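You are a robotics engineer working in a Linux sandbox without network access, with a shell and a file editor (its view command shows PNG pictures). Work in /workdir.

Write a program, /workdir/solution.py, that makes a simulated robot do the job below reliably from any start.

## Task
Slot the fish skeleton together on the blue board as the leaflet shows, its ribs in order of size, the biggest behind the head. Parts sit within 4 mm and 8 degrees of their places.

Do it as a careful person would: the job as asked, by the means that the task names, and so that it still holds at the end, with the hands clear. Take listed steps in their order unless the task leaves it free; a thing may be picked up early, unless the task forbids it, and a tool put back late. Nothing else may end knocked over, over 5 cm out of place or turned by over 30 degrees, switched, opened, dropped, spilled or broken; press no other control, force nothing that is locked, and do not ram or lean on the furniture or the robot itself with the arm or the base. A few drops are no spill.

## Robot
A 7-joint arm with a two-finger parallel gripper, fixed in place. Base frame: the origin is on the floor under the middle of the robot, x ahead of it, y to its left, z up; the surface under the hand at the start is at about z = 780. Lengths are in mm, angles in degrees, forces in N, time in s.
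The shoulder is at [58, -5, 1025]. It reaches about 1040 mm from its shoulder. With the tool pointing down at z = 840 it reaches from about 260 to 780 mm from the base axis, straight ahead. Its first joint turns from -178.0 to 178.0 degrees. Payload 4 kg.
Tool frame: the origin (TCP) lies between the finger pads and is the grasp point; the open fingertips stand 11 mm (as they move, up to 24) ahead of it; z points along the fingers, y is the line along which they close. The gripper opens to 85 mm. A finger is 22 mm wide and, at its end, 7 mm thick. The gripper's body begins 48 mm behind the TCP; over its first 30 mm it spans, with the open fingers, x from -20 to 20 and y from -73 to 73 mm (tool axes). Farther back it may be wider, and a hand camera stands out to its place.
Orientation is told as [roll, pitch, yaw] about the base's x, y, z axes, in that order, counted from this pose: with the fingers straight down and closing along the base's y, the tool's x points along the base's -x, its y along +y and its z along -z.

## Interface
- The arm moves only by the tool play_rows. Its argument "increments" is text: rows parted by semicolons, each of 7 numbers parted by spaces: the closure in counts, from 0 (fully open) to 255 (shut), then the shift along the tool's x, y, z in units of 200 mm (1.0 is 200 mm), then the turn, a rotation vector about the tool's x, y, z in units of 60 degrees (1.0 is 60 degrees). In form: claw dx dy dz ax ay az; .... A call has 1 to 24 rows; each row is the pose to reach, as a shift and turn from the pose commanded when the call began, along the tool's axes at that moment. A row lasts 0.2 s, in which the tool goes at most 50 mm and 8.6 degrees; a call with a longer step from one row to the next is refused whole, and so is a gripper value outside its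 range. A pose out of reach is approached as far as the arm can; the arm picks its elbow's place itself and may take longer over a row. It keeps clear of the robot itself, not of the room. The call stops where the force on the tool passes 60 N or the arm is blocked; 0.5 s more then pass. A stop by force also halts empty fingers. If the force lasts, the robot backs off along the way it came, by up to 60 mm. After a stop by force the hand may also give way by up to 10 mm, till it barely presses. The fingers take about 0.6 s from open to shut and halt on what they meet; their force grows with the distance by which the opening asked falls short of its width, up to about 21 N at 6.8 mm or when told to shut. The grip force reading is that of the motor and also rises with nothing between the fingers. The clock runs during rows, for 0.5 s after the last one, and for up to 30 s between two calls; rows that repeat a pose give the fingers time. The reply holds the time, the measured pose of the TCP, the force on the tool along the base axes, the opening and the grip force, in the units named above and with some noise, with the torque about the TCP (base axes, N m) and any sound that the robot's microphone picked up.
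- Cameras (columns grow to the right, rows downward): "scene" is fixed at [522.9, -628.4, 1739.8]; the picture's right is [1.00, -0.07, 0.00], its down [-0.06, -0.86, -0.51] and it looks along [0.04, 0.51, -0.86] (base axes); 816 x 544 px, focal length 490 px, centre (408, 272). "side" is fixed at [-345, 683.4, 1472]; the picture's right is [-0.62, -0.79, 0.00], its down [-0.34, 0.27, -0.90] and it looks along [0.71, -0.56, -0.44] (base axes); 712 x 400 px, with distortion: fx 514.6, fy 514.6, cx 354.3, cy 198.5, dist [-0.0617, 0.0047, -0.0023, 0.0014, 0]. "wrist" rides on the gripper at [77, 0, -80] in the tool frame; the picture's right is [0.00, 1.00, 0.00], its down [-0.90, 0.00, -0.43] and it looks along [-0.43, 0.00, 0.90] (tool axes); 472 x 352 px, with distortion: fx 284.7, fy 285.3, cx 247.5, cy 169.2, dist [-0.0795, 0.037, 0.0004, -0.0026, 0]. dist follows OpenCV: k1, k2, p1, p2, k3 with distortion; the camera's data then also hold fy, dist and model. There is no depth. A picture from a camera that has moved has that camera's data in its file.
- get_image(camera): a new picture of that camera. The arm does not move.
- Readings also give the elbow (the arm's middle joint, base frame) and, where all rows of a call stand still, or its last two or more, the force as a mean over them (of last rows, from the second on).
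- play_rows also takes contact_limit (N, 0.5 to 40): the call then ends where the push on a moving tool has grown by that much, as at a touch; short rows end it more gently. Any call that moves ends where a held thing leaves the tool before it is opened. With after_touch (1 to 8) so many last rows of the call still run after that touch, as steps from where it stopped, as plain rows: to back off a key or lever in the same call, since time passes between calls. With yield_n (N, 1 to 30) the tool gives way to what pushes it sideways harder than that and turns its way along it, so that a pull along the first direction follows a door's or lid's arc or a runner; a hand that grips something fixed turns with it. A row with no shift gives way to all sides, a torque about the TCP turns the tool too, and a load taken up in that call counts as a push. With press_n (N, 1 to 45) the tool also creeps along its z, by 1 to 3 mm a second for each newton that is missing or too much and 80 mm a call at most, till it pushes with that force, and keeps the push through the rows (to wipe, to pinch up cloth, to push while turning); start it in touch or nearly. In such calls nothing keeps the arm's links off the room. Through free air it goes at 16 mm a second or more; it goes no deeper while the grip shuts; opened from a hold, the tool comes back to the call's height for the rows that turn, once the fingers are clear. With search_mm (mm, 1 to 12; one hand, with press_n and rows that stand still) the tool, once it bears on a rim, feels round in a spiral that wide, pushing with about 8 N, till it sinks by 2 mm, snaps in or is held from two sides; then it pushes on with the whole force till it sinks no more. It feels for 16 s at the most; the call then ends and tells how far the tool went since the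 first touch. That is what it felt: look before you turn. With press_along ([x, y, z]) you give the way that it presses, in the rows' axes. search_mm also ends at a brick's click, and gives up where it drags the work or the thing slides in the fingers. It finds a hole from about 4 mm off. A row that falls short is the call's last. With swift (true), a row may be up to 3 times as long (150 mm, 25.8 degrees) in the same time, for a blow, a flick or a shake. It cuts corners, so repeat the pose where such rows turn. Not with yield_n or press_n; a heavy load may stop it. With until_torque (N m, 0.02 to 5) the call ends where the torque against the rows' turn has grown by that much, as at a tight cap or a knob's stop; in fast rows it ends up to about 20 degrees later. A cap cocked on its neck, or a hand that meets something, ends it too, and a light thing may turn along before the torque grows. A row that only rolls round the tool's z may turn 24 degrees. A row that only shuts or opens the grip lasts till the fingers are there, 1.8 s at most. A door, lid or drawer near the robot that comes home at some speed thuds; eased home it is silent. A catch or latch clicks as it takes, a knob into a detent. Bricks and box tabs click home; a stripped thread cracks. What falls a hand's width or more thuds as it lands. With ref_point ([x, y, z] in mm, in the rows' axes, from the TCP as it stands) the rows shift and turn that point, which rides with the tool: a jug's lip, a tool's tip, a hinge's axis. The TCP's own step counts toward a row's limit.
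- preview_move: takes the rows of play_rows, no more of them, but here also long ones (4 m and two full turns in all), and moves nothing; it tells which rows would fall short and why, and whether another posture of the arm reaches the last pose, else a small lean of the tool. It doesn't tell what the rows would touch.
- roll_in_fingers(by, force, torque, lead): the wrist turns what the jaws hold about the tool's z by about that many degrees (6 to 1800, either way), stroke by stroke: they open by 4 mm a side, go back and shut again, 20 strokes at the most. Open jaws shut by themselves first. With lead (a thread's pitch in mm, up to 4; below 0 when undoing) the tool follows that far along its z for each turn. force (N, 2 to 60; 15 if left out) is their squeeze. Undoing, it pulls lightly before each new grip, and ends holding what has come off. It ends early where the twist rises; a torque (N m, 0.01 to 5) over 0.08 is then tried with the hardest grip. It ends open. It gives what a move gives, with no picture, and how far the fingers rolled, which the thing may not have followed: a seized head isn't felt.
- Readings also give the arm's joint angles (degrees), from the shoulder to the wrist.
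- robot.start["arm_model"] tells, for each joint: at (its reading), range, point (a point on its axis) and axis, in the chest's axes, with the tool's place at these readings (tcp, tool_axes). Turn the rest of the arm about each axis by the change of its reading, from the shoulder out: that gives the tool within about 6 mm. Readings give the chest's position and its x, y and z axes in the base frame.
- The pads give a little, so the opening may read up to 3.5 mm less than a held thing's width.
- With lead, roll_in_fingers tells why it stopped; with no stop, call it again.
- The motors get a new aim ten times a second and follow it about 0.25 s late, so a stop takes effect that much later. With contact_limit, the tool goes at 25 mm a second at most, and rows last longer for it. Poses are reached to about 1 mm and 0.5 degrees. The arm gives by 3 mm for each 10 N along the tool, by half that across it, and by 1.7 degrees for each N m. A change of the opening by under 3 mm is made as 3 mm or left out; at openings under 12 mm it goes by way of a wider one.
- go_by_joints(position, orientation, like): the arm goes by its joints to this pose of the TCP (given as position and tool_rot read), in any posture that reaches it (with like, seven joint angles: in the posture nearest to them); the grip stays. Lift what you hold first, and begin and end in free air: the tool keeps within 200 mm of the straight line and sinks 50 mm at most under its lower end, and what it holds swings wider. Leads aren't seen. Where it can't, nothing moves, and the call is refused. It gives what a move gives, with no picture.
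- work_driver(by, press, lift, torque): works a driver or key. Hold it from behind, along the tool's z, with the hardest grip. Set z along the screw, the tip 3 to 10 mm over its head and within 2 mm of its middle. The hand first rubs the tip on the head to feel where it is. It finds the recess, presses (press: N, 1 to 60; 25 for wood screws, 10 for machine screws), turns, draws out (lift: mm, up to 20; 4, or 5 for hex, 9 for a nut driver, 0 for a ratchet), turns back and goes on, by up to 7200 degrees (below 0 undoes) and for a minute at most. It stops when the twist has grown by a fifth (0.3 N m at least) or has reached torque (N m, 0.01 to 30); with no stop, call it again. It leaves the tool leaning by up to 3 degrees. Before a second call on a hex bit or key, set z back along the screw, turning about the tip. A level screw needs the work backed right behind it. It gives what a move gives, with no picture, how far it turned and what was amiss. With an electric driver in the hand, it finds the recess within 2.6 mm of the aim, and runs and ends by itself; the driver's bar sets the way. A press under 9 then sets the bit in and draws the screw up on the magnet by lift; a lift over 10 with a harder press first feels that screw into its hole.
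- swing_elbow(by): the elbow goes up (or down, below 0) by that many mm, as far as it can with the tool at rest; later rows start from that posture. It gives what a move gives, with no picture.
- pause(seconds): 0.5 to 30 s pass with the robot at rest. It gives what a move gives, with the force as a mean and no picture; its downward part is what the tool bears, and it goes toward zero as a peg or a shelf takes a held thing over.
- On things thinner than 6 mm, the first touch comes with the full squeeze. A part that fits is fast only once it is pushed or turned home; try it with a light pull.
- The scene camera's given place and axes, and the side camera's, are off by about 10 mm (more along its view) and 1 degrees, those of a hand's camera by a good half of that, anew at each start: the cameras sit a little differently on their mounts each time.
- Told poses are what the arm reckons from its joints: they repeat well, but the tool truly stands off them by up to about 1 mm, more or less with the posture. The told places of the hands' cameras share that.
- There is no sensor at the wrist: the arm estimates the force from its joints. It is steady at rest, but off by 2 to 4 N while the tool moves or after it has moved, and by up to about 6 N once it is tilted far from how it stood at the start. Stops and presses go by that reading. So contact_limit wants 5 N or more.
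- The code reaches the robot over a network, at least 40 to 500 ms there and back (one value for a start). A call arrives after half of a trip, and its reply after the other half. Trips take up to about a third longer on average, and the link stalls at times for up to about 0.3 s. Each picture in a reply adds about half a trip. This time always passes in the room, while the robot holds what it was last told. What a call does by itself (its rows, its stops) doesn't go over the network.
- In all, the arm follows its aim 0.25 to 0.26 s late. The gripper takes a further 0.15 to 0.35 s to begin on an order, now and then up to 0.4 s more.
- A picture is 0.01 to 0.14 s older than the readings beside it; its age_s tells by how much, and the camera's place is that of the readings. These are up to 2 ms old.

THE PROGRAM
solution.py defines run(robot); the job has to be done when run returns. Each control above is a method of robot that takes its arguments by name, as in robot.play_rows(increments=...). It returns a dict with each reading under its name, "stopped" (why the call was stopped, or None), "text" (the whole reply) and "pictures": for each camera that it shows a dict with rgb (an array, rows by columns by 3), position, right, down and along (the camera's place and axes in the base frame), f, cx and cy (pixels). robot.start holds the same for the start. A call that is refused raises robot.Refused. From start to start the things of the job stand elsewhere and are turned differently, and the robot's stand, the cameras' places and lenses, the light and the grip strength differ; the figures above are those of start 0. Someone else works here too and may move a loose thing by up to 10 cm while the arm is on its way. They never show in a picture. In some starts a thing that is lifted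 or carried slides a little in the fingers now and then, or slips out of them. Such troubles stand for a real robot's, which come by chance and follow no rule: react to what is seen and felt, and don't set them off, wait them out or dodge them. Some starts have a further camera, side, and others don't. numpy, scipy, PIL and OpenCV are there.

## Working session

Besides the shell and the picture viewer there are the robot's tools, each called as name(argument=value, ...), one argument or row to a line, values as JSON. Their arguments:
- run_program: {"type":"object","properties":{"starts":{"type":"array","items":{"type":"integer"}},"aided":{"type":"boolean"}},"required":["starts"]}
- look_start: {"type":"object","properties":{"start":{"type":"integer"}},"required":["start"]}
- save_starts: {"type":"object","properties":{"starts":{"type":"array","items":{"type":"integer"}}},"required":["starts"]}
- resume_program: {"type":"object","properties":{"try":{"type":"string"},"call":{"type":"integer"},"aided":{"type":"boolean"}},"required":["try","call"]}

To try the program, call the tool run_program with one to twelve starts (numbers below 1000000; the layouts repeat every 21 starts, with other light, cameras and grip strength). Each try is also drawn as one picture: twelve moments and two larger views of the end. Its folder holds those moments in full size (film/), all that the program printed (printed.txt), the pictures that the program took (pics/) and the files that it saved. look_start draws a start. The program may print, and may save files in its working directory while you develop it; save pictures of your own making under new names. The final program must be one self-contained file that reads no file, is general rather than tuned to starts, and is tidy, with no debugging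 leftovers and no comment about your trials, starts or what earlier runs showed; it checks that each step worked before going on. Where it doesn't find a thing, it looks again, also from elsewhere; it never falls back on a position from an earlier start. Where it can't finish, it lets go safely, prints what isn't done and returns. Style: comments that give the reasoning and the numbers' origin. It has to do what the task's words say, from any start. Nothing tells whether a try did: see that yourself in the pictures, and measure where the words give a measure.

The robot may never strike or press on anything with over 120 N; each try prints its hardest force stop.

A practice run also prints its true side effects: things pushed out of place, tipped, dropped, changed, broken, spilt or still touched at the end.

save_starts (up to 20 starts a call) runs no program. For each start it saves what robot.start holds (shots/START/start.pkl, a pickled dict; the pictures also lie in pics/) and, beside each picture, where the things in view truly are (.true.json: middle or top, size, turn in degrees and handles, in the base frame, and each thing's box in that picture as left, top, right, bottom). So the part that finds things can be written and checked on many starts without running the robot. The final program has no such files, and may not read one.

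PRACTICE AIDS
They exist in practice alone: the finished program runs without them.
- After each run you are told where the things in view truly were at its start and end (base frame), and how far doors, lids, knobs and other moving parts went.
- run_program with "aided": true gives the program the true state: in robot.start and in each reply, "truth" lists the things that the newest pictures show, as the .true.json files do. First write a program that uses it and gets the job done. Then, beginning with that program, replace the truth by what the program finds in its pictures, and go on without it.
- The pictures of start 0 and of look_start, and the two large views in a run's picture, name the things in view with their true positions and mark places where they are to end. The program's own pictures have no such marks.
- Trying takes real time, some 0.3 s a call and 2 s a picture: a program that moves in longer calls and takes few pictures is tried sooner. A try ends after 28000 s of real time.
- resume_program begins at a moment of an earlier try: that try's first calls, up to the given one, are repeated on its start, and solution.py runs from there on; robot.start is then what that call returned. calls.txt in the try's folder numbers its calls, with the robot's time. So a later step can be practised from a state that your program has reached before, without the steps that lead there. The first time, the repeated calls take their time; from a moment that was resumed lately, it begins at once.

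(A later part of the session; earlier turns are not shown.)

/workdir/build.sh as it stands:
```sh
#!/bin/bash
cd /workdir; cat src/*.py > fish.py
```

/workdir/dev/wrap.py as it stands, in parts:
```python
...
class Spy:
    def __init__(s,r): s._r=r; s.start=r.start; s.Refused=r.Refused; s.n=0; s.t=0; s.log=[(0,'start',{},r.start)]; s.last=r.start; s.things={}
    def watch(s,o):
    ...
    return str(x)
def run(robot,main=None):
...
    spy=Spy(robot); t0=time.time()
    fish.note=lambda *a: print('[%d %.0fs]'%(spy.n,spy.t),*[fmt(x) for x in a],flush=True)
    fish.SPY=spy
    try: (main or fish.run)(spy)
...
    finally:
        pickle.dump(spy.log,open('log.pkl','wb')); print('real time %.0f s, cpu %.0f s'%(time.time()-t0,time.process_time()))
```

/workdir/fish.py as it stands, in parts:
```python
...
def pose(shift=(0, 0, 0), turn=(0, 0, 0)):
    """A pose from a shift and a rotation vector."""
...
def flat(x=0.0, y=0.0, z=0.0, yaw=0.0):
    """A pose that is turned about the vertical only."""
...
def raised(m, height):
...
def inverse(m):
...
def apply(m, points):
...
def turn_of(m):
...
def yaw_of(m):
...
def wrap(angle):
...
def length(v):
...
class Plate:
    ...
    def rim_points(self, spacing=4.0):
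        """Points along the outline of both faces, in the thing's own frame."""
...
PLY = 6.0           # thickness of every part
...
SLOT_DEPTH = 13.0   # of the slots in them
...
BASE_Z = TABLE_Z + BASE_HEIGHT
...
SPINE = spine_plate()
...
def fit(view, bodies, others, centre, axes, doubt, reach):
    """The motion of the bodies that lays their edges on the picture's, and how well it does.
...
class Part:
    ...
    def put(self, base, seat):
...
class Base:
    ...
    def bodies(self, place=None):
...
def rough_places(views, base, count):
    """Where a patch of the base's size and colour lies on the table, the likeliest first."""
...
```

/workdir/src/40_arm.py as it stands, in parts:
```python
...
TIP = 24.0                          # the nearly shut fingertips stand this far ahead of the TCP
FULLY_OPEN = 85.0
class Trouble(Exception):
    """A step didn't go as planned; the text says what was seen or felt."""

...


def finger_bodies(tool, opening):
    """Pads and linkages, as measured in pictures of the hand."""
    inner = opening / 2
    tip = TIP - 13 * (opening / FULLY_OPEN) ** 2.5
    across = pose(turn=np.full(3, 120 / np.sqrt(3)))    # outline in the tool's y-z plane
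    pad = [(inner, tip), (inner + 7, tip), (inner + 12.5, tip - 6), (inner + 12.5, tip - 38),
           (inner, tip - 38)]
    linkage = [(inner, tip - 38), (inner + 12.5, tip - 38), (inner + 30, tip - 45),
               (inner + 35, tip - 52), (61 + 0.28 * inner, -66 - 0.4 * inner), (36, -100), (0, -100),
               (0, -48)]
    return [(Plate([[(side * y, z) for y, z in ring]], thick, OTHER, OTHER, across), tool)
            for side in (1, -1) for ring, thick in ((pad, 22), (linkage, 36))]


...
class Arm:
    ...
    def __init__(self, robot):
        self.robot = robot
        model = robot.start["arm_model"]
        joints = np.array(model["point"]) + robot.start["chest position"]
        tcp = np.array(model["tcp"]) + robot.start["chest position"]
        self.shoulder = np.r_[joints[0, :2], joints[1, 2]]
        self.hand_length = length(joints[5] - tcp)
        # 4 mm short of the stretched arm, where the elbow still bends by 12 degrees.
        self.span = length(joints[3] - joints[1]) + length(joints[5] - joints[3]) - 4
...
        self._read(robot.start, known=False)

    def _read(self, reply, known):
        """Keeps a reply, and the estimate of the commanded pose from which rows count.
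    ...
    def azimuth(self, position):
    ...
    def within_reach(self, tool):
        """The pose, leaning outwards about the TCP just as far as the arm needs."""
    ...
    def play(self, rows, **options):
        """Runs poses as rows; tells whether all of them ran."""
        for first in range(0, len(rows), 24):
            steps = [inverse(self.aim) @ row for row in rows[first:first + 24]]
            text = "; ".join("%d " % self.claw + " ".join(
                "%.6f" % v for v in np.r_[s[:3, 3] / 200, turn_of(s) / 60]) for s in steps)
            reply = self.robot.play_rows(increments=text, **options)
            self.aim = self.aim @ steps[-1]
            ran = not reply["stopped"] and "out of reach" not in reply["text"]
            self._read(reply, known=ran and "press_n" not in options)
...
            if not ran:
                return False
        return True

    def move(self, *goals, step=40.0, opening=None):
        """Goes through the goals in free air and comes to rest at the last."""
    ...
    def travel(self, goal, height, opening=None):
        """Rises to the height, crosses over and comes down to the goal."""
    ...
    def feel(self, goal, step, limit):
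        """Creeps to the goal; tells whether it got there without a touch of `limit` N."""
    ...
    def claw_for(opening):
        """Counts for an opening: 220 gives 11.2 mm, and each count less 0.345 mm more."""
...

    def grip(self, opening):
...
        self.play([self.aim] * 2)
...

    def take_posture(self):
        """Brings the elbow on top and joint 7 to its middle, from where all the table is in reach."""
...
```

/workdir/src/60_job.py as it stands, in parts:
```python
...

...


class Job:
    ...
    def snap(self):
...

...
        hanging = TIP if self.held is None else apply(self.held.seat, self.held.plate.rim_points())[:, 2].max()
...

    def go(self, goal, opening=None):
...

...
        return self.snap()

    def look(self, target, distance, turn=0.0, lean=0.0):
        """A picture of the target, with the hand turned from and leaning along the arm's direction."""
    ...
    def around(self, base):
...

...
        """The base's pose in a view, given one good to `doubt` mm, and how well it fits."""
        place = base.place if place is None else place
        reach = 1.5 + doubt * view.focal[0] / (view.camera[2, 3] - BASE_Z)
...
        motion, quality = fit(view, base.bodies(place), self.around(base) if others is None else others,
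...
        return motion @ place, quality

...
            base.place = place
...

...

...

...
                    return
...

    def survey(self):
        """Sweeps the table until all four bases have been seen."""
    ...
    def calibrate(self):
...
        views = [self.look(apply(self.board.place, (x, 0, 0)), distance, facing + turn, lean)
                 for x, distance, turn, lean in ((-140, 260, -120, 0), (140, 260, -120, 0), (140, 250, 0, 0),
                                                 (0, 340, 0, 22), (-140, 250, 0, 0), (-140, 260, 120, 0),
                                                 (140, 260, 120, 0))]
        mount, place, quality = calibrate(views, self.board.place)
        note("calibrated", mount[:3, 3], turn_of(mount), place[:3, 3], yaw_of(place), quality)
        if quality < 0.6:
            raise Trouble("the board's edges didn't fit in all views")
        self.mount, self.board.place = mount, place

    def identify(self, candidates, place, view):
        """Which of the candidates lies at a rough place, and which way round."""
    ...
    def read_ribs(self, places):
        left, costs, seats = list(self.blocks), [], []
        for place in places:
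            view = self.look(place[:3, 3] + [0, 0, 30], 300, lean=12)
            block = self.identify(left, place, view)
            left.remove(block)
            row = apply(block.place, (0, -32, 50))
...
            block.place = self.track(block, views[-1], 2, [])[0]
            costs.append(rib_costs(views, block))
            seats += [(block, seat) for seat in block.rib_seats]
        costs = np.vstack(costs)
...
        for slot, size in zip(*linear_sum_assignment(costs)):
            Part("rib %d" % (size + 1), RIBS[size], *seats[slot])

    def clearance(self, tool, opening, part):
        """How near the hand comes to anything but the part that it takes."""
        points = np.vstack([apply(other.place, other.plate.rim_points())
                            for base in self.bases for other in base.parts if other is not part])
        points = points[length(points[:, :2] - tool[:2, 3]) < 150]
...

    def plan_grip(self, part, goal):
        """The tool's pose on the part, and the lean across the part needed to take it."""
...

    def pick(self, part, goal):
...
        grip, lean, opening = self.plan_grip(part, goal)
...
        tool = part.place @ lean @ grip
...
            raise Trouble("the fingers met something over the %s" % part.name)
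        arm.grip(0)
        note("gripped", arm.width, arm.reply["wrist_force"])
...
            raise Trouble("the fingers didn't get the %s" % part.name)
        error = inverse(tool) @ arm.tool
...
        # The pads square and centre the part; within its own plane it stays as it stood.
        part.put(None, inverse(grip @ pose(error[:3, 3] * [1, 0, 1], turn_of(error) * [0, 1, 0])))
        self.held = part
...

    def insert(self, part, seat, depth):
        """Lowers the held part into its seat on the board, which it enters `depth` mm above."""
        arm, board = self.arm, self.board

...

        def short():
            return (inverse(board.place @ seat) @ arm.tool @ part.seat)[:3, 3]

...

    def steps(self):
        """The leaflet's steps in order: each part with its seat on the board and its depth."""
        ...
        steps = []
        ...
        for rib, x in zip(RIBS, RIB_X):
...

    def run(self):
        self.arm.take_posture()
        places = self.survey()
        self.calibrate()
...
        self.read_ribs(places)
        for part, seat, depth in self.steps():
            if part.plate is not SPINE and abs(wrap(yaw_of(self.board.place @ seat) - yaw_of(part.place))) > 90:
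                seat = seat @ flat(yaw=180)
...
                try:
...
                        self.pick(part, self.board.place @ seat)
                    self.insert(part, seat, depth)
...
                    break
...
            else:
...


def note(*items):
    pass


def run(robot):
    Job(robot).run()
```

```bash
cd /workdir && python3 - <<'E'
p='src/40_arm.py'; s=open(p).read()
s=s.replace('''def finger_bodies(''','''class Slipped(Trouble):
    """The held part has left the fingers."""


def finger_bodies(''',1)
s=s.replace('''            self._read(reply, known=ran and "press_n" not in options)
            if not ran:
''','''            self._read(reply, known=ran and "press_n" not in options)
            if self.holding and ("left the tool" in (reply["stopped"] or "") or self.width < PLY / 2):
                raise Slipped("it slipped out of the fingers")
            if not ran:
''')
s=s.replace("        self.claw = 0\n        self._read(robot.start","        self.claw, self.holding = 0, False\n        self._read(robot.start")
s=s.replace('''    def grip(self, opening):
        self.claw = self.claw_for(opening)
        self.play([self.aim] * 2)
''','''    def grip(self, opening):
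        self.claw, self.holding = self.claw_for(opening), False
        self.play([self.aim] * 2)
        self.holding = opening == 0 and self.width > PLY / 2
''')
open(p,'w').write(s)

p='src/60_job.py'; s=open(p).read()
a=s.index("    def clearance(")
head=s[:a]
head=head.replace('''CLEAR_Z = BASE_Z + 170      # over the tallest rib, which stands 152 mm over the board when in place
''','''GOOD_FIT = 0.5      # true poses fit with 0.63 and more, false ones with 0.36 and less
''')
head=head.replace('''    def go(self, goal, opening=None):
        """Travels with the fingers, or what they hold, clear of all that stands on the table."""
        hanging = TIP if self.held is None else apply(self.held.seat, self.held.plate.rim_points())[:, 2].max()
        self.arm.travel(goal, CLEAR_Z + hanging, opening)
''','''    def safe_height(self):
        """The TCP's height at which the fingers, or what they hold, pass over all the parts."""
        hanging = TIP if self.held is None else apply(self.held.seat, self.held.plate.rim_points())[:, 2].max()
        return BASE_Z + 152 + 20 + hanging      # the tallest rib stands 152 mm over the board

    def go(self, goal, opening=None):
        self.arm.travel(goal, self.safe_height(), opening)

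    def go_over(self, goal, opening=None):
        """Travels to where the goal lies straight below; returns a picture from there."""
        self.go(self.arm.within_reach(raised(goal, max(self.safe_height() - goal[2, 3], 0))), opening)
        return self.snap()
''')
head=head.replace('''    def track(self, base, view, doubt=3.0, others=None, place=None):''','''    def track(self, base, view, doubt=3.0, others=None, place=None, axes=(0, 1, 5)):''')
head=head.replace('''        turn = np.degrees(doubt / base.plate.high[0]) / 2
        motion, quality = fit(view, base.bodies(place), self.around(base) if others is None else others,
                              place, (0, 1, 5), (doubt, doubt, turn), reach)
        return motion @ place, quality
''','''        doubts = [doubt if axis < 3 else np.degrees(doubt / base.plate.high[0]) / 2 for axis in axes]
        motion, quality = fit(view, base.bodies(place), self.around(base) if others is None else others,
                              place, axes, doubts, reach)
        return motion @ place, quality

    def follow(self, base, view):
        """Corrects the base's pose from a view; tells whether it lies about where it lay."""
        # Looking along the board or the strip, the camera doesn't see how far along them it is.
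        lengthwise = base not in self.blocks and abs(base.place[:3, 0] @ view.camera[:3, 0]) < 0.5
        place, quality = self.track(base, view, 10, axes=(1, 5) if lengthwise else (0, 1, 5))
        note("follow", base.name, (inverse(base.place) @ place)[:2, 3], wrap(yaw_of(place) - yaw_of(base.place)), quality)
        if quality >= GOOD_FIT:
            base.place = place
        return quality >= GOOD_FIT

    def facing(self, base):
        """The hand's turn at which the base's length runs across the picture."""
        return wrap(2 * (yaw_of(base.place) + 90 - self.arm.azimuth(base.place[:3, 3]))) / 2

    def whole_view(self, base, turn=0.0):
        """A picture of all of the base, slanting so that the faces of its parts show."""
        distance, lean = (400, 48) if base is self.strip else (350, 0) if base is self.board else (280, 0)
        return self.look(base.place[:3, 3] + [0, 0, 30], distance, self.facing(base) + turn, lean)

    def find_again(self, base):
        """Finds a base that has been moved, looking from above and then from either side."""
        old, views = base.place, []
        for side in (0, 20, -20):
            target = apply(flat(yaw=side), old[:3, 3])
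            views.append(self.look(target, 500, lean=20))
            for rough in sorted(rough_places(views, base, 3), key=lambda m: length(m[:2, 3] - old[:2, 3]))[:1]:
                base.place = rough @ flat(yaw=180 * (abs(wrap(yaw_of(rough) - yaw_of(old))) > 90))
                view = self.whole_view(base)
                base.place, quality = self.track(base, view, 14)
                note("found again", base.name, base.place[:3, 3], yaw_of(base.place), quality)
                if quality >= GOOD_FIT:
                    return
        base.place = old
        raise Trouble("the %s isn't to be seen" % base.name)
''')
head=head.replace('''        centre = self.board.place[:3, 3]
        facing = wrap(2 * (yaw_of(self.board.place) + 90 - self.arm.azimuth(centre))) / 2
''','''        facing = self.facing(self.board)
''')
head=head.replace('''            facing = wrap(2 * (yaw_of(block.place) + 90 - self.arm.azimuth(row))) / 2
            views = [view] + [self.look(row, 270, facing + turn) for turn in (-45, 45)]''','''            views = [view] + [self.look(row, 270, self.facing(block) + turn) for turn in (-45, 45)]''')
head=head.replace("        note(costs)\n","        note('rib margins', np.sort(costs, 1)[:, 1])\n")
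mid=s[a:s.index("    def pick(")]
tail='''    def pick(self, part, goal):
        arm, base = self.arm, part.base
        if base is self.strip and not self.follow(base, self.whole_view(base)):
            self.find_again(base)
        grip, lean, opening = self.plan_grip(part, goal)
        if not self.follow(base, self.go_over(part.place @ lean @ grip @ pose((0, 0, -34)), opening)):
            self.find_again(base)
            raise Trouble("the %s had been moved" % base.name)
        tool = part.place @ lean @ grip
        over = tool @ pose((0, 0, -34))
        arm.move(arm.within_reach(raised(over, arm.aim[2, 3] - over[2, 3])))
        if not (arm.feel(over, 8, 8) and arm.feel(tool, 8, 8)):
            raise Trouble("the fingers met something over the %s" % part.name)
        arm.grip(0)
        note("gripped", arm.width, arm.reply["wrist_force"])
        if not arm.holding or arm.width > PLY + 4:
            raise Trouble("the fingers didn't get the %s" % part.name)
        error = inverse(tool) @ arm.tool
        # A part that is taken aslant swings about its foot as it comes out of its slot.
        swing = part.place[:3, 3] - (part.place @ lean)[:3, 3]
        # The pads square and centre the part; within its own plane it stays as it stood.
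        part.put(None, inverse(grip @ pose(error[:3, 3] * [1, 0, 1], turn_of(error) * [0, 1, 0])))
        self.held = part
        out = flat(*0.7 * swing[:2], SLOT_DEPTH) @ arm.aim
        arm.move(arm.within_reach(out), arm.within_reach(raised(out, 12)), step=6)

    def insert(self, part, seat, depth):
        """Lowers the held part into its seat on the board, which it enters `depth` mm above."""
        arm, board = self.arm, self.board

        def goal(height):
            return raised(board.place @ seat @ inverse(part.seat), height)

        def short():
            return (inverse(goal(0)) @ arm.tool @ part.seat @ inverse(part.seat))[:3, 3] * 0 + (inverse(board.place @ seat) @ arm.tool @ part.seat)[:3, 3]

        if not self.follow(board, self.go_over(goal(depth + 14))):
            self.find_again(board)
            raise Trouble("the board had been moved")
        arm.move(arm.within_reach(goal(arm.aim[2, 3] - goal(0)[2, 3])))
        if not arm.feel(goal(depth + 14), 8, 8):
            raise Trouble("the %s met something over its place" % part.name)
        if not self.follow(board, self.snap()):
            raise Trouble("the board had been moved")
        arm.move(goal(depth + 12))
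        note("hover", short())
        arm.feel(goal(depth - 6), 2.5, 6)
        note("entered", short(), arm.reply["wrist_force"], bool(arm.reply["stopped"]))
        if short()[2] < depth - 3:
            arm.feel(goal(-2), 4, 8)
            note("pushed", short(), arm.reply["wrist_force"], bool(arm.reply["stopped"]))
        for _ in range(2):
            if short()[2] > (3 if part.plate is SPINE else 9):
                before = short()[2]
                arm.play([arm.aim] * 3, press_n=7, search_mm=4)
                note("searched", short(), arm.reply["wrist_force"])
                if short()[2] > before - 2:
                    break
        if short()[2] > 1:
            arm.play([arm.aim] * 6, press_n=10)
            note("pressed", short(), arm.reply["wrist_force"])
        if short()[2] > 10:
            raise Trouble("the %s didn't go home" % part.name)
        arm.grip(13.5)
        part.put(board, seat)
        self.held = None
        arm.move(arm.aim @ pose((0, 0, -36)), step=12)

    def sits(self, part, view):
        """Whether the view shows the part in its seat."""
        others = [body for base in self.bases for body in base.bodies() if not np.allclose(body[1], part.place)]
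        motion, quality = fit(view, [(part.plate, part.place)], others, part.place, (0, 2), (2, 2), 2)
        off = (inverse(part.place) @ motion @ part.place)[:3, 3]
        note("sits", part.name, off, quality)
        return quality >= GOOD_FIT

    def check(self, part):
        """Looks at the board from the tail's side, where the newest rib stands in front."""
        tail = wrap(yaw_of(self.board.place) - self.arm.azimuth(self.board.place[:3, 3]) - self.facing(self.board))
        view = self.whole_view(self.board, np.sign(tail) * 45)
        if not self.follow(self.board, view):
            self.find_again(self.board)
            view = self.whole_view(self.board, np.sign(tail) * 45)
        return self.sits(part, view)

    def recover(self, part):
        at = self.arm.tool[:3, 3] * [1, 1, 0] + [0, 0, BASE_Z]
        self.arm.grip(85)
        self.held = None
        self.look(at, 480, lean=20)
        truth = [t for t in SPY.log[-1][3].get("truth", []) if abs(max(t["size"]) - max(part.plate.high - part.plate.low)) < 1.5]
        note("DROPPED", part.name, truth)
        t = min(truth, key=lambda t: -50 * t["tilt"] + length(np.array(t["centre"]) - at))
        for turn, lean in ((0, 25), (-90, 0), (0, 0), (90, 0), (0, 50)):
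            self.look(np.array(t["centre"]), 260, turn, lean)
        raise SystemExit

''' + s[s.index("    def steps("):s.index("    def run(")] + '''    def run(self):
        self.arm.take_posture()
        places = self.survey()
        self.calibrate()
        self.identify([self.strip], self.strip.place, self.whole_view(self.strip))
        self.read_ribs(places)
        for part, seat, depth in self.steps():
            if part.plate is not SPINE and abs(wrap(yaw_of(self.board.place @ seat) - yaw_of(part.place))) > 90:
                seat = seat @ flat(yaw=180)
            for attempt in range(4):
                try:
                    if self.held is None:
                        self.pick(part, self.board.place @ seat)
                    self.insert(part, seat, depth)
                    self.check(part)
                    break
                except Slipped:
                    self.recover(part)
                except Trouble as trouble:
                    note("TROUBLE", trouble)
                    if self.held is None:
                        self.arm.grip(20)
                    self.arm.move(self.arm.within_reach(raised(self.arm.aim, 30)), step=10)
            else:
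                raise Trouble("gave up")
        self.arm.grip(FULLY_OPEN)


def note(*items):
    pass


def run(robot):
    Job(robot).run()
'''
tail=tail.replace("(inverse(goal(0)) @ arm.tool @ part.seat @ inverse(part.seat))[:3, 3] * 0 + ","")
open(p,'w').write(head+mid+tail)

p='dev/wrap.py'; s=open(p).read()
s=s.replace("s.log=[]; s.last","s.log=[(0,'start',{},r.start)]; s.last")
s=s.replace("def run(robot,main=None):\n","def run(robot,main=None):\n    global print\n    out=open('notes.txt','w')\n    import builtins\n    print=lambda *a,**k: builtins.print(*a,file=out,flush=True)\n")
s=s.replace("    finally:\n","    except SystemExit: pass\n    except Exception as e:\n        import traceback; print(traceback.format_exc()); builtins.print('CRASH',repr(e))\n    finally:\n")
open(p,'w').write(s)
E
./build.sh; cat solution.py; cat > dev/sum.sh <<'E'
#!/bin/bash
# summary of a batch
for d in /workdir/runs/$1_start*; do echo "== $(basename $d) $(tail -1 $d/notes.txt)"; grep -E "${2:-IN HAND|MOVED|searched|left the|TROUBLE|DROPPED|found again|Error|Trouble}" $d/notes.txt | cut -c1-${3:-190}; done
E
chmod +x dev/sum.sh
```

```text
import sys; sys.path.insert(0,'/workdir/dev')
from wrap import run
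```

run_program(
  starts=[7,8,9,10,12,13,14,16,17,18,19,20],
  aided=true,
)

```text
start 7: the program ran to its end; ended at 614 s after 318 calls; force stops 0; side effects: none; picture: runs/015_start7/film.png
truly, at the start (base frame, mm): fish backbone middle [819.0, 59.0, 838.0], turned -90.0 degrees; fish rib middle [536.0, 390.0, 833.0], turned -83.0 degrees; fish rib middle [541.0, 352.0, 855.0], turned -83.0 degrees; fish rib middle [545.0, 315.0, 819.0], turned -83.0 degrees; fish rib middle [550.0, 277.0, 842.0], turned -83.0 degrees; fish rib middle [554.0, 239.0, 828.0], turned -83.0 degrees; forked prop middle [621.0, 369.0, 829.0], turned -83.0 degrees; plywood seaweed middle [631.0, 285.0, 821.0], turned -83.0 degrees; fish rib middle [591.0, -291.0, 846.0], turned -112.0 degrees; fish rib middle [577.0, -327.0, 823.0], turned -112.0 degrees; fish rib middle [563.0, -362.0, 851.0], turned -112.0 degrees; fish rib middle [549.0, -397.0, 837.0], turned -112.0 degrees; forked prop middle [663.0, -333.0, 829.0], turned -112.0 degrees; plywood seaweed middle [631.0, -412.0, 821.0], turned -112.0 degrees; slotted block middle [600.0, -356.0, 789.0], turned -112.0 degrees
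truly, at the end (base frame, mm): fish backbone middle [632.0, 4.0, 879.0], turned -90.0 degrees; fish rib middle [632.0, -29.0, 878.0], turned -90.0 degrees; fish rib middle [632.0, 106.0, 878.0], turned -90.0 degrees; fish rib middle [632.0, -110.0, 878.0], turned -90.0 degrees; fish rib middle [632.0, 25.0, 878.0], turned -90.0 degrees; fish rib middle [632.0, -56.0, 878.0], turned -90.0 degrees; forked prop middle [632.0, 158.0, 829.0], turned -90.0 degrees; plywood seaweed middle [684.0, 75.0, 821.0], turned -90.0 degrees; fish rib middle [632.0, 52.0, 878.0], turned -90.0 degrees; fish rib middle [632.0, -83.0, 878.0], turned -90.0 degrees; fish rib middle [632.0, 79.0, 878.0], turned -90.0 degrees; fish rib middle [632.0, -2.0, 878.0], turned -89.0 degrees; forked prop middle [632.0, -158.0, 829.0], turned -90.0 degrees; plywood seaweed middle [580.0, -76.0, 821.0], turned -90.0 degrees; blue display board middle [632.0, 0.0, 789.0], turned -90.0 degrees; grooved strip middle [822.0, 55.0, 789.0], turned -90.0 degrees

start 8: the program ran to its end; ended at 613 s after 308 calls; force stops 0; side effects: none; picture: runs/015_start8/film.png
truly, at the start (base frame, mm): fish backbone middle [724.0, -201.0, 838.0], turned -95.0 degrees; fish rib middle [550.0, 226.0, 833.0], turned -54.0 degrees; fish rib middle [573.0, 195.0, 855.0], turned -54.0 degrees; fish rib middle [595.0, 165.0, 819.0], turned -54.0 degrees; fish rib middle [618.0, 134.0, 842.0], turned -54.0 degrees; fish rib middle [640.0, 103.0, 828.0], turned -54.0 degrees; forked prop middle [634.0, 249.0, 829.0], turned -54.0 degrees; plywood seaweed middle [685.0, 181.0, 821.0], turned -54.0 degrees; fish rib middle [439.0, -511.0, 846.0], turned -78.0 degrees; fish rib middle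 [447.0, -548.0, 823.0], turned -78.0 degrees; fish rib middle [455.0, -585.0, 851.0], turned -78.0 degrees; fish rib middle [463.0, -622.0, 837.0], turned -78.0 degrees; forked prop middle [522.0, -506.0, 829.0], turned -78.0 degrees; plywood seaweed middle [539.0, -589.0, 821.0], turned -78.0 degrees; slotted block middle [621.0, 184.0, 789.0], turned -54.0 degrees
truly, at the end (base frame, mm): fish backbone middle [577.0, -199.0, 879.0], turned -90.0 degrees; fish rib middle [577.0, -233.0, 878.0], turned -90.0 degrees; fish rib middle [577.0, -98.0, 878.0], turned -90.0 degrees; fish rib middle [576.0, -314.0, 878.0], turned -90.0 degrees; fish rib middle [577.0, -179.0, 878.0], turned -90.0 degrees; fish rib middle [577.0, -260.0, 878.0], turned -90.0 degrees; forked prop middle [577.0, -46.0, 829.0], turned -90.0 degrees; plywood seaweed middle [629.0, -129.0, 821.0], turned -90.0 degrees; fish rib middle [577.0, -152.0, 878.0], turned -90.0 degrees; fish rib middle [577.0, -287.0, 878.0], turned -90.0 degrees; fish rib middle [577.0, -125.0, 878.0], turned -90.0 degrees; fish rib middle [577.0, -206.0, 878.0], turned -90.0 degrees; forked prop middle [576.0, -362.0, 829.0], turned -90.0 degrees; plywood seaweed middle [525.0, -279.0, 821.0], turned -90.0 degrees; blue display board middle [577.0, -204.0, 789.0], turned -90.0 degrees; grooved strip middle [724.0, -206.0, 789.0], turned -95.0 degrees

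start 9: the program ran to its end; ended at 678 s after 315 calls; force stops 0; side effects: none; picture: runs/015_start9/film.png
truly, at the start (base frame, mm): fish backbone middle [763.0, 11.0, 838.0], turned -81.0 degrees; fish rib middle [513.0, 379.0, 833.0], turned -111.0 degrees; fish rib middle [499.0, 344.0, 855.0], turned -111.0 degrees; fish rib middle [486.0, 309.0, 819.0], turned -111.0 degrees; fish rib middle [472.0, 273.0, 842.0], turned -111.0 degrees; fish rib middle [458.0, 238.0, 828.0], turned -111.0 degrees; forked prop middle [578.0, 321.0, 829.0], turned -111.0 degrees; plywood seaweed middle [548.0, 242.0, 821.0], turned -111.0 degrees; fish rib middle [583.0, -381.0, 846.0], turned -56.0 degrees; fish rib middle [604.0, -413.0, 823.0], turned -56.0 degrees; fish rib middle [626.0, -444.0, 851.0], turned -56.0 degrees; fish rib middle [647.0, -475.0, 837.0], turned -56.0 degrees; forked prop middle [657.0, -345.0, 829.0], turned -56.0 degrees; plywood seaweed middle [705.0, -415.0, 821.0], turned -56.0 degrees; blue display board middle [582.0, -50.0, 789.0], turned -90.0 degrees; slotted block middle [515.0, 297.0, 789.0], turned -111.0 degrees
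truly, at the end (base frame, mm): fish backbone middle [582.0, -46.0, 879.0], turned -90.0 degrees; fish rib middle [582.0, -79.0, 878.0], turned -90.0 degrees; fish rib middle [583.0, 55.0, 878.0], turned -90.0 degrees; fish rib middle [582.0, -160.0, 878.0], turned -90.0 degrees; fish rib middle [583.0, -26.0, 878.0], turned -90.0 degrees; fish rib middle [583.0, -106.0, 878.0], turned -90.0 degrees; forked prop middle [582.0, 108.0, 829.0], turned -90.0 degrees; plywood seaweed middle [634.0, 24.0, 821.0], turned -90.0 degrees; fish rib middle [582.0, 1.0, 878.0], turned -90.0 degrees; fish rib middle [582.0, -133.0, 878.0], turned -90.0 degrees; fish rib middle [583.0, 28.0, 878.0], turned -90.0 degrees; fish rib middle [583.0, -53.0, 878.0], turned -90.0 degrees; forked prop middle [582.0, -209.0, 829.0], turned -90.0 degrees; plywood seaweed middle [530.0, -126.0, 821.0], turned -90.0 degrees; blue display board middle [582.0, -51.0, 789.0], turned -90.0 degrees; grooved strip middle [763.0, 6.0, 789.0], turned -81.0 degrees

start 10: the program ran to its end; ended at 647 s after 312 calls; force stops 0; side effects: none; picture: runs/015_start10/film.png
truly, at the start (base frame, mm): fish backbone middle [554.0, -531.0, 838.0], turned -134.0 degrees; fish rib middle [632.0, -73.0, 833.0], turned -130.0 degrees; fish rib middle [607.0, -102.0, 855.0], turned -130.0 degrees; fish rib middle [583.0, -131.0, 819.0], turned -130.0 degrees; fish rib middle [558.0, -160.0, 842.0], turned -130.0 degrees; fish rib middle [534.0, -189.0, 828.0], turned -130.0 degrees; forked prop middle [674.0, -150.0, 829.0], turned -130.0 degrees; plywood seaweed middle [620.0, -215.0, 821.0], turned -130.0 degrees; fish rib middle [117.0, -622.0, 846.0], turned -147.0 degrees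; fish rib middle [85.0, -643.0, 823.0], turned -147.0 degrees; fish rib middle [53.0, -663.0, 851.0], turned -147.0 degrees; fish rib middle [21.0, -684.0, 837.0], turned -147.0 degrees; forked prop middle [151.0, -697.0, 829.0], turned -147.0 degrees; plywood seaweed middle [80.0, -744.0, 821.0], turned -147.0 degrees; blue display board middle [412.0, -482.0, 789.0], turned -135.0 degrees; slotted block middle [607.0, -152.0, 789.0], turned -130.0 degrees
truly, at the end (base frame, mm): fish backbone middle [415.0, -479.0, 879.0], turned -135.0 degrees; fish rib middle [391.0, -503.0, 878.0], turned -135.0 degrees; fish rib middle [487.0, -408.0, 878.0], turned -135.0 degrees; fish rib middle [334.0, -560.0, 878.0], turned -135.0 degrees; fish rib middle [430.0, -465.0, 878.0], turned -135.0 degrees; fish rib middle [372.0, -522.0, 878.0], turned -134.0 degrees; forked prop middle [524.0, -371.0, 829.0], turned -135.0 degrees; plywood seaweed middle [501.0, -466.0, 821.0], turned -135.0 degrees; fish rib middle [449.0, -446.0, 878.0], turned -135.0 degrees; fish rib middle [353.0, -541.0, 878.0], turned -135.0 degrees; fish rib middle [468.0, -427.0, 878.0], turned -135.0 degrees; fish rib middle [411.0, -484.0, 878.0], turned -135.0 degrees; forked prop middle [300.0, -594.0, 829.0], turned -135.0 degrees; plywood seaweed middle [322.0, -499.0, 821.0], turned -135.0 degrees; blue display board middle [412.0, -482.0, 789.0], turned -135.0 degrees; grooved strip middle [552.0, -535.0, 789.0], turned -134.0 degrees

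start 12: the program ran to its end; ended at 765 s after 335 calls; force stops 0; side effects: none; picture: runs/015_start12/film.png
truly, at the start (base frame, mm): fish backbone middle [758.0, -90.0, 838.0], turned -94.0 degrees; fish rib middle [608.0, 358.0, 833.0], turned -120.0 degrees; fish rib middle [589.0, 325.0, 855.0], turned -120.0 degrees; fish rib middle [570.0, 292.0, 819.0], turned -120.0 degrees; fish rib middle [551.0, 259.0, 842.0], turned -120.0 degrees; fish rib middle [532.0, 227.0, 828.0], turned -120.0 degrees; forked prop middle [663.0, 290.0, 829.0], turned -120.0 degrees; plywood seaweed middle [621.0, 216.0, 821.0], turned -120.0 degrees; fish rib middle [585.0, -392.0, 846.0], turned -128.0 degrees; fish rib middle [562.0, -422.0, 823.0], turned -128.0 degrees; fish rib middle [539.0, -452.0, 851.0], turned -128.0 degrees; fish rib middle [516.0, -482.0, 837.0], turned -128.0 degrees; forked prop middle [643.0, -451.0, 829.0], turned -128.0 degrees; plywood seaweed middle [591.0, -519.0, 821.0], turned -128.0 degrees; blue display board middle [582.0, -100.0, 789.0], turned -90.0 degrees; slotted block middle [597.0, 276.0, 789.0], turned -120.0 degrees
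truly, at the end (base frame, mm): fish backbone middle [582.0, -90.0, 879.0], turned -91.0 degrees; fish rib middle [582.0, -123.0, 878.0], turned -91.0 degrees; fish rib middle [583.0, 12.0, 878.0], turned -91.0 degrees; fish rib middle [580.0, -204.0, 878.0], turned -91.0 degrees; fish rib middle [583.0, -69.0, 878.0], turned -91.0 degrees; fish rib middle [581.0, -150.0, 878.0], turned -91.0 degrees; forked prop middle [584.0, 64.0, 829.0], turned -91.0 degrees; plywood seaweed middle [635.0, -20.0, 821.0], turned -91.0 degrees; fish rib middle [583.0, -42.0, 878.0], turned -91.0 degrees; fish rib middle [581.0, -177.0, 878.0], turned -91.0 degrees; fish rib middle [583.0, -15.0, 878.0], turned -91.0 degrees; fish rib middle [582.0, -96.0, 878.0], turned -91.0 degrees; forked prop middle [580.0, -252.0, 829.0], turned -91.0 degrees; plywood seaweed middle [529.0, -169.0, 821.0], turned -91.0 degrees; blue display board middle [582.0, -94.0, 789.0], turned -91.0 degrees; grooved strip middle [758.0, -95.0, 789.0], turned -94.0 degrees

start 13: the program ran to its end; ended at 714 s after 314 calls; force stops 0; side effects: none; picture: runs/015_start13/film.png
truly, at the start (base frame, mm): fish backbone middle [813.0, -120.0, 838.0], turned -103.0 degrees; fish rib middle [561.0, 396.0, 833.0], turned -81.0 degrees; fish rib middle [567.0, 358.0, 855.0], turned -81.0 degrees; fish rib middle [572.0, 320.0, 819.0], turned -81.0 degrees; fish rib middle [578.0, 283.0, 842.0], turned -81.0 degrees; fish rib middle [584.0, 245.0, 828.0], turned -81.0 degrees; forked prop middle [647.0, 378.0, 829.0], turned -81.0 degrees; plywood seaweed middle [660.0, 294.0, 821.0], turned -81.0 degrees; fish rib middle [561.0, -366.0, 846.0], turned -96.0 degrees;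 fish rib middle [557.0, -404.0, 823.0], turned -96.0 degrees; fish rib middle [554.0, -441.0, 851.0], turned -96.0 degrees; fish rib middle [550.0, -479.0, 837.0], turned -96.0 degrees; forked prop middle [642.0, -386.0, 829.0], turned -96.0 degrees; plywood seaweed middle [633.0, -470.0, 821.0], turned -96.0 degrees; blue display board middle [632.0, -50.0, 789.0], turned -90.0 degrees; slotted block middle [587.0, -426.0, 789.0], turned -96.0 degrees
truly, at the end (base frame, mm): fish backbone middle [627.0, -47.0, 879.0], turned -90.0 degrees; fish rib middle [627.0, -81.0, 878.0], turned -90.0 degrees; fish rib middle [628.0, 54.0, 878.0], turned -90.0 degrees; fish rib middle [627.0, -162.0, 878.0], turned -90.0 degrees; fish rib middle [628.0, -27.0, 878.0], turned -90.0 degrees; fish rib middle [627.0, -108.0, 878.0], turned -90.0 degrees; forked prop middle [628.0, 106.0, 829.0], turned -90.0 degrees; plywood seaweed middle [679.0, 23.0, 821.0], turned -90.0 degrees; fish rib middle [628.0, 0.0, 878.0], turned -90.0 degrees; fish rib middle [627.0, -135.0, 878.0], turned -90.0 degrees; fish rib middle [628.0, 27.0, 878.0], turned -90.0 degrees; fish rib middle [627.0, -54.0, 878.0], turned -90.0 degrees; forked prop middle [626.0, -210.0, 829.0], turned -90.0 degrees; plywood seaweed middle [574.0, -127.0, 821.0], turned -90.0 degrees; blue display board middle [627.0, -52.0, 789.0], turned -90.0 degrees; grooved strip middle [814.0, -125.0, 789.0], turned -103.0 degrees

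start 14: the program ran to its end; ended at 635 s after 309 calls; force stops 0; side effects: none; picture: runs/015_start14/film.png
truly, at the start (base frame, mm): fish backbone middle [769.0, -6.0, 838.0], turned -85.0 degrees; fish rib middle [624.0, 414.0, 833.0], turned -107.0 degrees; fish rib middle [613.0, 378.0, 855.0], turned -107.0 degrees; fish rib middle [602.0, 342.0, 819.0], turned -107.0 degrees; fish rib middle [591.0, 305.0, 842.0], turned -107.0 degrees; fish rib middle [580.0, 269.0, 828.0], turned -107.0 degrees; forked prop middle [693.0, 361.0, 829.0], turned -107.0 degrees; plywood seaweed middle [668.0, 279.0, 821.0], turned -107.0 degrees; fish rib middle [577.0, -300.0, 846.0], turned -90.0 degrees; fish rib middle [577.0, -338.0, 823.0], turned -90.0 degrees; fish rib middle [577.0, -376.0, 851.0], turned -90.0 degrees; fish rib middle [576.0, -414.0, 837.0], turned -90.0 degrees; forked prop middle [659.0, -313.0, 829.0], turned -90.0 degrees; plywood seaweed middle [658.0, -398.0, 821.0], turned -90.0 degrees; slotted block middle [609.0, -357.0, 789.0], turned -90.0 degrees; blue display board middle [632.0, -50.0, 789.0], turned -90.0 degrees
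truly, at the end (base frame, mm): fish backbone middle [632.0, -46.0, 879.0], turned -90.0 degrees; fish rib middle [632.0, -79.0, 878.0], turned -90.0 degrees; fish rib middle [632.0, 56.0, 878.0], turned -90.0 degrees; fish rib middle [631.0, -160.0, 878.0], turned -90.0 degrees; fish rib middle [632.0, -25.0, 878.0], turned -90.0 degrees; fish rib middle [632.0, -106.0, 878.0], turned -90.0 degrees; forked prop middle [632.0, 108.0, 829.0], turned -90.0 degrees; plywood seaweed middle [684.0, 24.0, 821.0], turned -90.0 degrees; fish rib middle [632.0, 2.0, 878.0], turned -90.0 degrees; fish rib middle [632.0, -134.0, 878.0], turned -90.0 degrees; fish rib middle [632.0, 29.0, 878.0], turned -90.0 degrees; fish rib middle [632.0, -52.0, 878.0], turned -90.0 degrees; forked prop middle [632.0, -208.0, 829.0], turned -90.0 degrees; plywood seaweed middle [580.0, -125.0, 821.0], turned -90.0 degrees; blue display board middle [632.0, -50.0, 789.0], turned -90.0 degrees; grooved strip middle [769.0, -11.0, 789.0], turned -85.0 degrees

start 16: the program ran to its end; ended at 503 s after 237 calls; force stops 0; side effects: none; picture: runs/015_start16/film.png
truly, at the start (base frame, mm): fish backbone middle [803.0, -141.0, 838.0], turned -105.0 degrees; fish rib middle [617.0, 329.0, 833.0], turned -79.0 degrees; fish rib middle [624.0, 292.0, 855.0], turned -79.0 degrees; fish rib middle [631.0, 254.0, 819.0], turned -79.0 degrees; fish rib middle [638.0, 217.0, 842.0], turned -79.0 degrees; fish rib middle [645.0, 179.0, 828.0], turned -79.0 degrees; forked prop middle [703.0, 314.0, 829.0], turned -79.0 degrees; plywood seaweed middle [719.0, 230.0, 821.0], turned -79.0 degrees; fish rib middle [526.0, -377.0, 846.0], turned -109.0 degrees; fish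 rib middle [513.0, -413.0, 823.0], turned -109.0 degrees; fish rib middle [501.0, -449.0, 851.0], turned -109.0 degrees; fish rib middle [488.0, -484.0, 837.0], turned -109.0 degrees; forked prop middle [599.0, -415.0, 829.0], turned -109.0 degrees; plywood seaweed middle [571.0, -495.0, 821.0], turned -109.0 degrees; slotted block middle [537.0, -441.0, 789.0], turned -109.0 degrees; blue display board middle [632.0, -100.0, 789.0], turned -90.0 degrees
truly, at the end (base frame, mm): fish backbone middle [632.0, -96.0, 879.0], turned -90.0 degrees; fish rib middle [617.0, 329.0, 833.0], turned -79.0 degrees; fish rib middle [633.0, 6.0, 878.0], turned -90.0 degrees; fish rib middle [631.0, 254.0, 819.0], turned -79.0 degrees; fish rib middle [632.0, -75.0, 878.0], turned -90.0 degrees; fish rib middle [645.0, 179.0, 828.0], turned -79.0 degrees; forked prop middle [632.0, 58.0, 829.0], turned -90.0 degrees; plywood seaweed middle [684.0, -25.0, 821.0], turned -90.0 degrees; fish rib middle [633.0, -48.0, 878.0], turned -90.0 degrees; fish rib middle [514.0, -413.0, 823.0], turned -109.0 degrees; fish rib middle [632.0, -21.0, 878.0], turned -90.0 degrees; fish rib middle [593.0, -334.0, 792.0], turned -109.0 degrees; forked prop middle [632.0, -258.0, 829.0], turned -90.0 degrees; plywood seaweed middle [580.0, -175.0, 821.0], turned -90.0 degrees; slotted block middle [538.0, -441.0, 789.0], turned -109.0 degrees; blue display board middle [632.0, -100.0, 789.0], turned -90.0 degrees

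start 17: the program ran to its end; ended at 720 s after 310 calls; force stops 0; side effects: none; picture: runs/015_start17/film.png
truly, at the start (base frame, mm): fish backbone middle [749.0, -156.0, 838.0], turned -97.0 degrees; fish rib middle [585.0, 321.0, 833.0], turned -92.0 degrees; fish rib middle [584.0, 283.0, 855.0], turned -92.0 degrees; fish rib middle [583.0, 245.0, 819.0], turned -92.0 degrees; fish rib middle [582.0, 207.0, 842.0], turned -92.0 degrees; fish rib middle [580.0, 169.0, 828.0], turned -92.0 degrees; forked prop middle [666.0, 288.0, 829.0], turned -92.0 degrees; plywood seaweed middle [663.0, 203.0, 821.0], turned -92.0 degrees; fish rib middle [518.0, -408.0, 846.0], turned -71.0 degrees; fish rib middle [530.0, -444.0, 823.0], turned -71.0 degrees; fish rib middle [543.0, -480.0, 851.0], turned -71.0 degrees; fish rib middle [555.0, -516.0, 837.0], turned -71.0 degrees; forked prop middle [599.0, -393.0, 829.0], turned -71.0 degrees; plywood seaweed middle [627.0, -473.0, 821.0], turned -71.0 degrees; slotted block middle [567.0, -452.0, 789.0], turned -71.0 degrees; blue display board middle [582.0, -100.0, 789.0], turned -90.0 degrees
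truly, at the end (base frame, mm): fish backbone middle [582.0, -95.0, 879.0], turned -90.0 degrees; fish rib middle [583.0, -129.0, 878.0], turned -90.0 degrees; fish rib middle [583.0, 6.0, 878.0], turned -90.0 degrees; fish rib middle [582.0, -210.0, 878.0], turned -90.0 degrees; fish rib middle [583.0, -75.0, 878.0], turned -90.0 degrees; fish rib middle [583.0, -156.0, 878.0], turned -90.0 degrees; forked prop middle [583.0, 58.0, 829.0], turned -90.0 degrees; plywood seaweed middle [634.0, -25.0, 821.0], turned -90.0 degrees; fish rib middle [583.0, -48.0, 878.0], turned -90.0 degrees; fish rib middle [583.0, -183.0, 878.0], turned -90.0 degrees; fish rib middle [583.0, -21.0, 878.0], turned -90.0 degrees; fish rib middle [582.0, -102.0, 878.0], turned -90.0 degrees; forked prop middle [582.0, -258.0, 829.0], turned -90.0 degrees; plywood seaweed middle [530.0, -175.0, 821.0], turned -90.0 degrees; blue display board middle [582.0, -100.0, 789.0], turned -90.0 degrees; grooved strip middle [749.0, -160.0, 789.0], turned -97.0 degrees

start 18: the program ran to its end; ended at 626 s after 311 calls; force stops 0; side effects: none; picture: runs/015_start18/film.png
truly, at the start (base frame, mm): fish backbone middle [718.0, -167.0, 838.0], turned -94.0 degrees; fish rib middle [566.0, 301.0, 833.0], turned -100.0 degrees; fish rib middle [559.0, 264.0, 855.0], turned -100.0 degrees; fish rib middle [552.0, 226.0, 819.0], turned -100.0 degrees; fish rib middle [546.0, 189.0, 842.0], turned -100.0 degrees; fish rib middle [539.0, 152.0, 828.0], turned -100.0 degrees; forked prop middle [641.0, 256.0, 829.0], turned -100.0 degrees; plywood seaweed middle [626.0, 172.0, 821.0], turned -100.0 degrees; fish rib middle [520.0, -417.0, 846.0], turned -92.0 degrees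; fish rib middle [519.0, -455.0, 823.0], turned -92.0 degrees; fish rib middle [518.0, -493.0, 851.0], turned -92.0 degrees; fish rib middle [517.0, -531.0, 837.0], turned -92.0 degrees; forked prop middle [602.0, -431.0, 829.0], turned -92.0 degrees; plywood seaweed middle [599.0, -516.0, 821.0], turned -92.0 degrees; slotted block middle [584.0, 221.0, 789.0], turned -100.0 degrees; blue display board middle [582.0, -100.0, 789.0], turned -90.0 degrees
truly, at the end (base frame, mm): fish backbone middle [584.0, -95.0, 879.0], turned -90.0 degrees; fish rib middle [584.0, -129.0, 878.0], turned -90.0 degrees; fish rib middle [584.0, 6.0, 878.0], turned -90.0 degrees; fish rib middle [584.0, -210.0, 878.0], turned -90.0 degrees; fish rib middle [584.0, -75.0, 878.0], turned -90.0 degrees; fish rib middle [584.0, -156.0, 878.0], turned -90.0 degrees; forked prop middle [584.0, 58.0, 829.0], turned -90.0 degrees; plywood seaweed middle [636.0, -25.0, 821.0], turned -90.0 degrees; fish rib middle [584.0, -48.0, 878.0], turned -90.0 degrees; fish rib middle [584.0, -183.0, 878.0], turned -90.0 degrees; fish rib middle [584.0, -21.0, 878.0], turned -90.0 degrees; fish rib middle [584.0, -102.0, 878.0], turned -90.0 degrees; forked prop middle [584.0, -258.0, 829.0], turned -90.0 degrees; plywood seaweed middle [532.0, -176.0, 821.0], turned -90.0 degrees; blue display board middle [584.0, -100.0, 789.0], turned -90.0 degrees; grooved strip middle [717.0, -171.0, 789.0], turned -94.0 degrees

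start 19: the program ran to its end; ended at 312 s after 129 calls; force stops 0; side effects: fs weed2 is still touched; picture: runs/015_start19/film.png
truly, at the start (base frame, mm): fish backbone middle [718.0, 61.0, 838.0], turned -96.0 degrees; fish rib middle [465.0, 431.0, 833.0], turned -79.0 degrees; fish rib middle [472.0, 394.0, 855.0], turned -79.0 degrees; fish rib middle [479.0, 357.0, 819.0], turned -79.0 degrees; fish rib middle [487.0, 319.0, 842.0], turned -79.0 degrees; fish rib middle [494.0, 282.0, 828.0], turned -79.0 degrees; forked prop middle [551.0, 417.0, 829.0], turned -79.0 degrees; plywood seaweed middle [567.0, 333.0, 821.0], turned -79.0 degrees; fish rib middle [673.0, -277.0, 846.0], turned -105.0 degrees; fish rib middle [663.0, -313.0, 823.0], turned -105.0 degrees; fish rib middle [653.0, -350.0, 851.0], turned -105.0 degrees; fish rib middle [643.0, -387.0, 837.0], turned -105.0 degrees; forked prop middle [749.0, -310.0, 829.0], turned -105.0 degrees; plywood seaweed middle [727.0, -392.0, 821.0], turned -105.0 degrees; slotted block middle [511.0, 363.0, 789.0], turned -79.0 degrees; blue display board middle [582.0, 0.0, 789.0], turned -90.0 degrees
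truly, at the end (base frame, mm): fish backbone middle [718.0, 61.0, 838.0], turned -96.0 degrees; fish rib middle [465.0, 431.0, 833.0], turned -79.0 degrees; fish rib middle [472.0, 394.0, 855.0], turned -79.0 degrees; fish rib middle [479.0, 357.0, 819.0], turned -79.0 degrees; fish rib middle [486.0, 319.0, 842.0], turned -79.0 degrees; fish rib middle [493.0, 282.0, 828.0], turned -79.0 degrees; forked prop middle [581.0, 158.0, 830.0], turned -90.0 degrees; plywood seaweed middle [633.0, 74.0, 821.0], turned -90.0 degrees; fish rib middle [677.0, -278.0, 846.0], turned -105.0 degrees; fish rib middle [664.0, -314.0, 823.0], turned -105.0 degrees; fish rib middle [580.0, -306.0, 795.0], turned 165.0 degrees; fish rib middle [575.0, -369.0, 813.0], turned -103.0 degrees; forked prop middle [582.0, -158.0, 830.0], turned -90.0 degrees; plywood seaweed middle [530.0, -75.0, 880.0], turned -90.0 degrees; blue display board middle [582.0, -1.0, 789.0], turned -90.0 degrees; grooved strip middle [717.0, 57.0, 789.0], turned -96.0 degrees
CRASH Trouble('gave up')

start 20: the program ran to its end; ended at 593 s after 308 calls; force stops 0; side effects: none; picture: runs/015_start20/film.png
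truly, at the start (base frame, mm): fish backbone middle [748.0, -191.0, 838.0], turned -94.0 degrees; fish rib middle [490.0, 244.0, 833.0], turned -77.0 degrees; fish rib middle [499.0, 207.0, 855.0], turned -77.0 degrees; fish rib middle [507.0, 170.0, 819.0], turned -77.0 degrees; fish rib middle [516.0, 133.0, 842.0], turned -77.0 degrees; fish rib middle [525.0, 96.0, 828.0], turned -77.0 degrees; forked prop middle [577.0, 233.0, 829.0], turned -77.0 degrees; plywood seaweed middle [596.0, 150.0, 821.0], turned -77.0 degrees; fish rib middle [490.0, -452.0, 846.0], turned -69.0 degrees; fish rib middle [504.0, -487.0, 823.0], turned -69.0 degrees; fish rib middle [518.0, -523.0, 851.0], turned -69.0 degrees; fish rib middle [532.0, -558.0, 837.0], turned -69.0 degrees; forked prop middle [571.0, -433.0, 829.0], turned -69.0 degrees; plywood seaweed middle [602.0, -513.0, 821.0], turned -69.0 degrees; slotted block middle [539.0, 177.0, 789.0], turned -77.0 degrees; blue display board middle [582.0, -150.0, 789.0], turned -90.0 degrees
truly, at the end (base frame, mm): fish backbone middle [582.0, -145.0, 879.0], turned -90.0 degrees; fish rib middle [582.0, -179.0, 878.0], turned -90.0 degrees; fish rib middle [582.0, -44.0, 878.0], turned -90.0 degrees; fish rib middle [581.0, -260.0, 878.0], turned -90.0 degrees; fish rib middle [582.0, -125.0, 878.0], turned -90.0 degrees; fish rib middle [582.0, -206.0, 878.0], turned -90.0 degrees; forked prop middle [582.0, 8.0, 829.0], turned -90.0 degrees; plywood seaweed middle [633.0, -75.0, 821.0], turned -90.0 degrees; fish rib middle [582.0, -98.0, 878.0], turned -90.0 degrees; fish rib middle [582.0, -233.0, 878.0], turned -90.0 degrees; fish rib middle [582.0, -71.0, 878.0], turned -90.0 degrees; fish rib middle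 [582.0, -152.0, 878.0], turned -90.0 degrees; forked prop middle [582.0, -308.0, 829.0], turned -90.0 degrees; plywood seaweed middle [530.0, -226.0, 821.0], turned -90.0 degrees; blue display board middle [582.0, -150.0, 789.0], turned -90.0 degrees; grooved strip middle [748.0, -196.0, 789.0], turned -94.0 degrees
```

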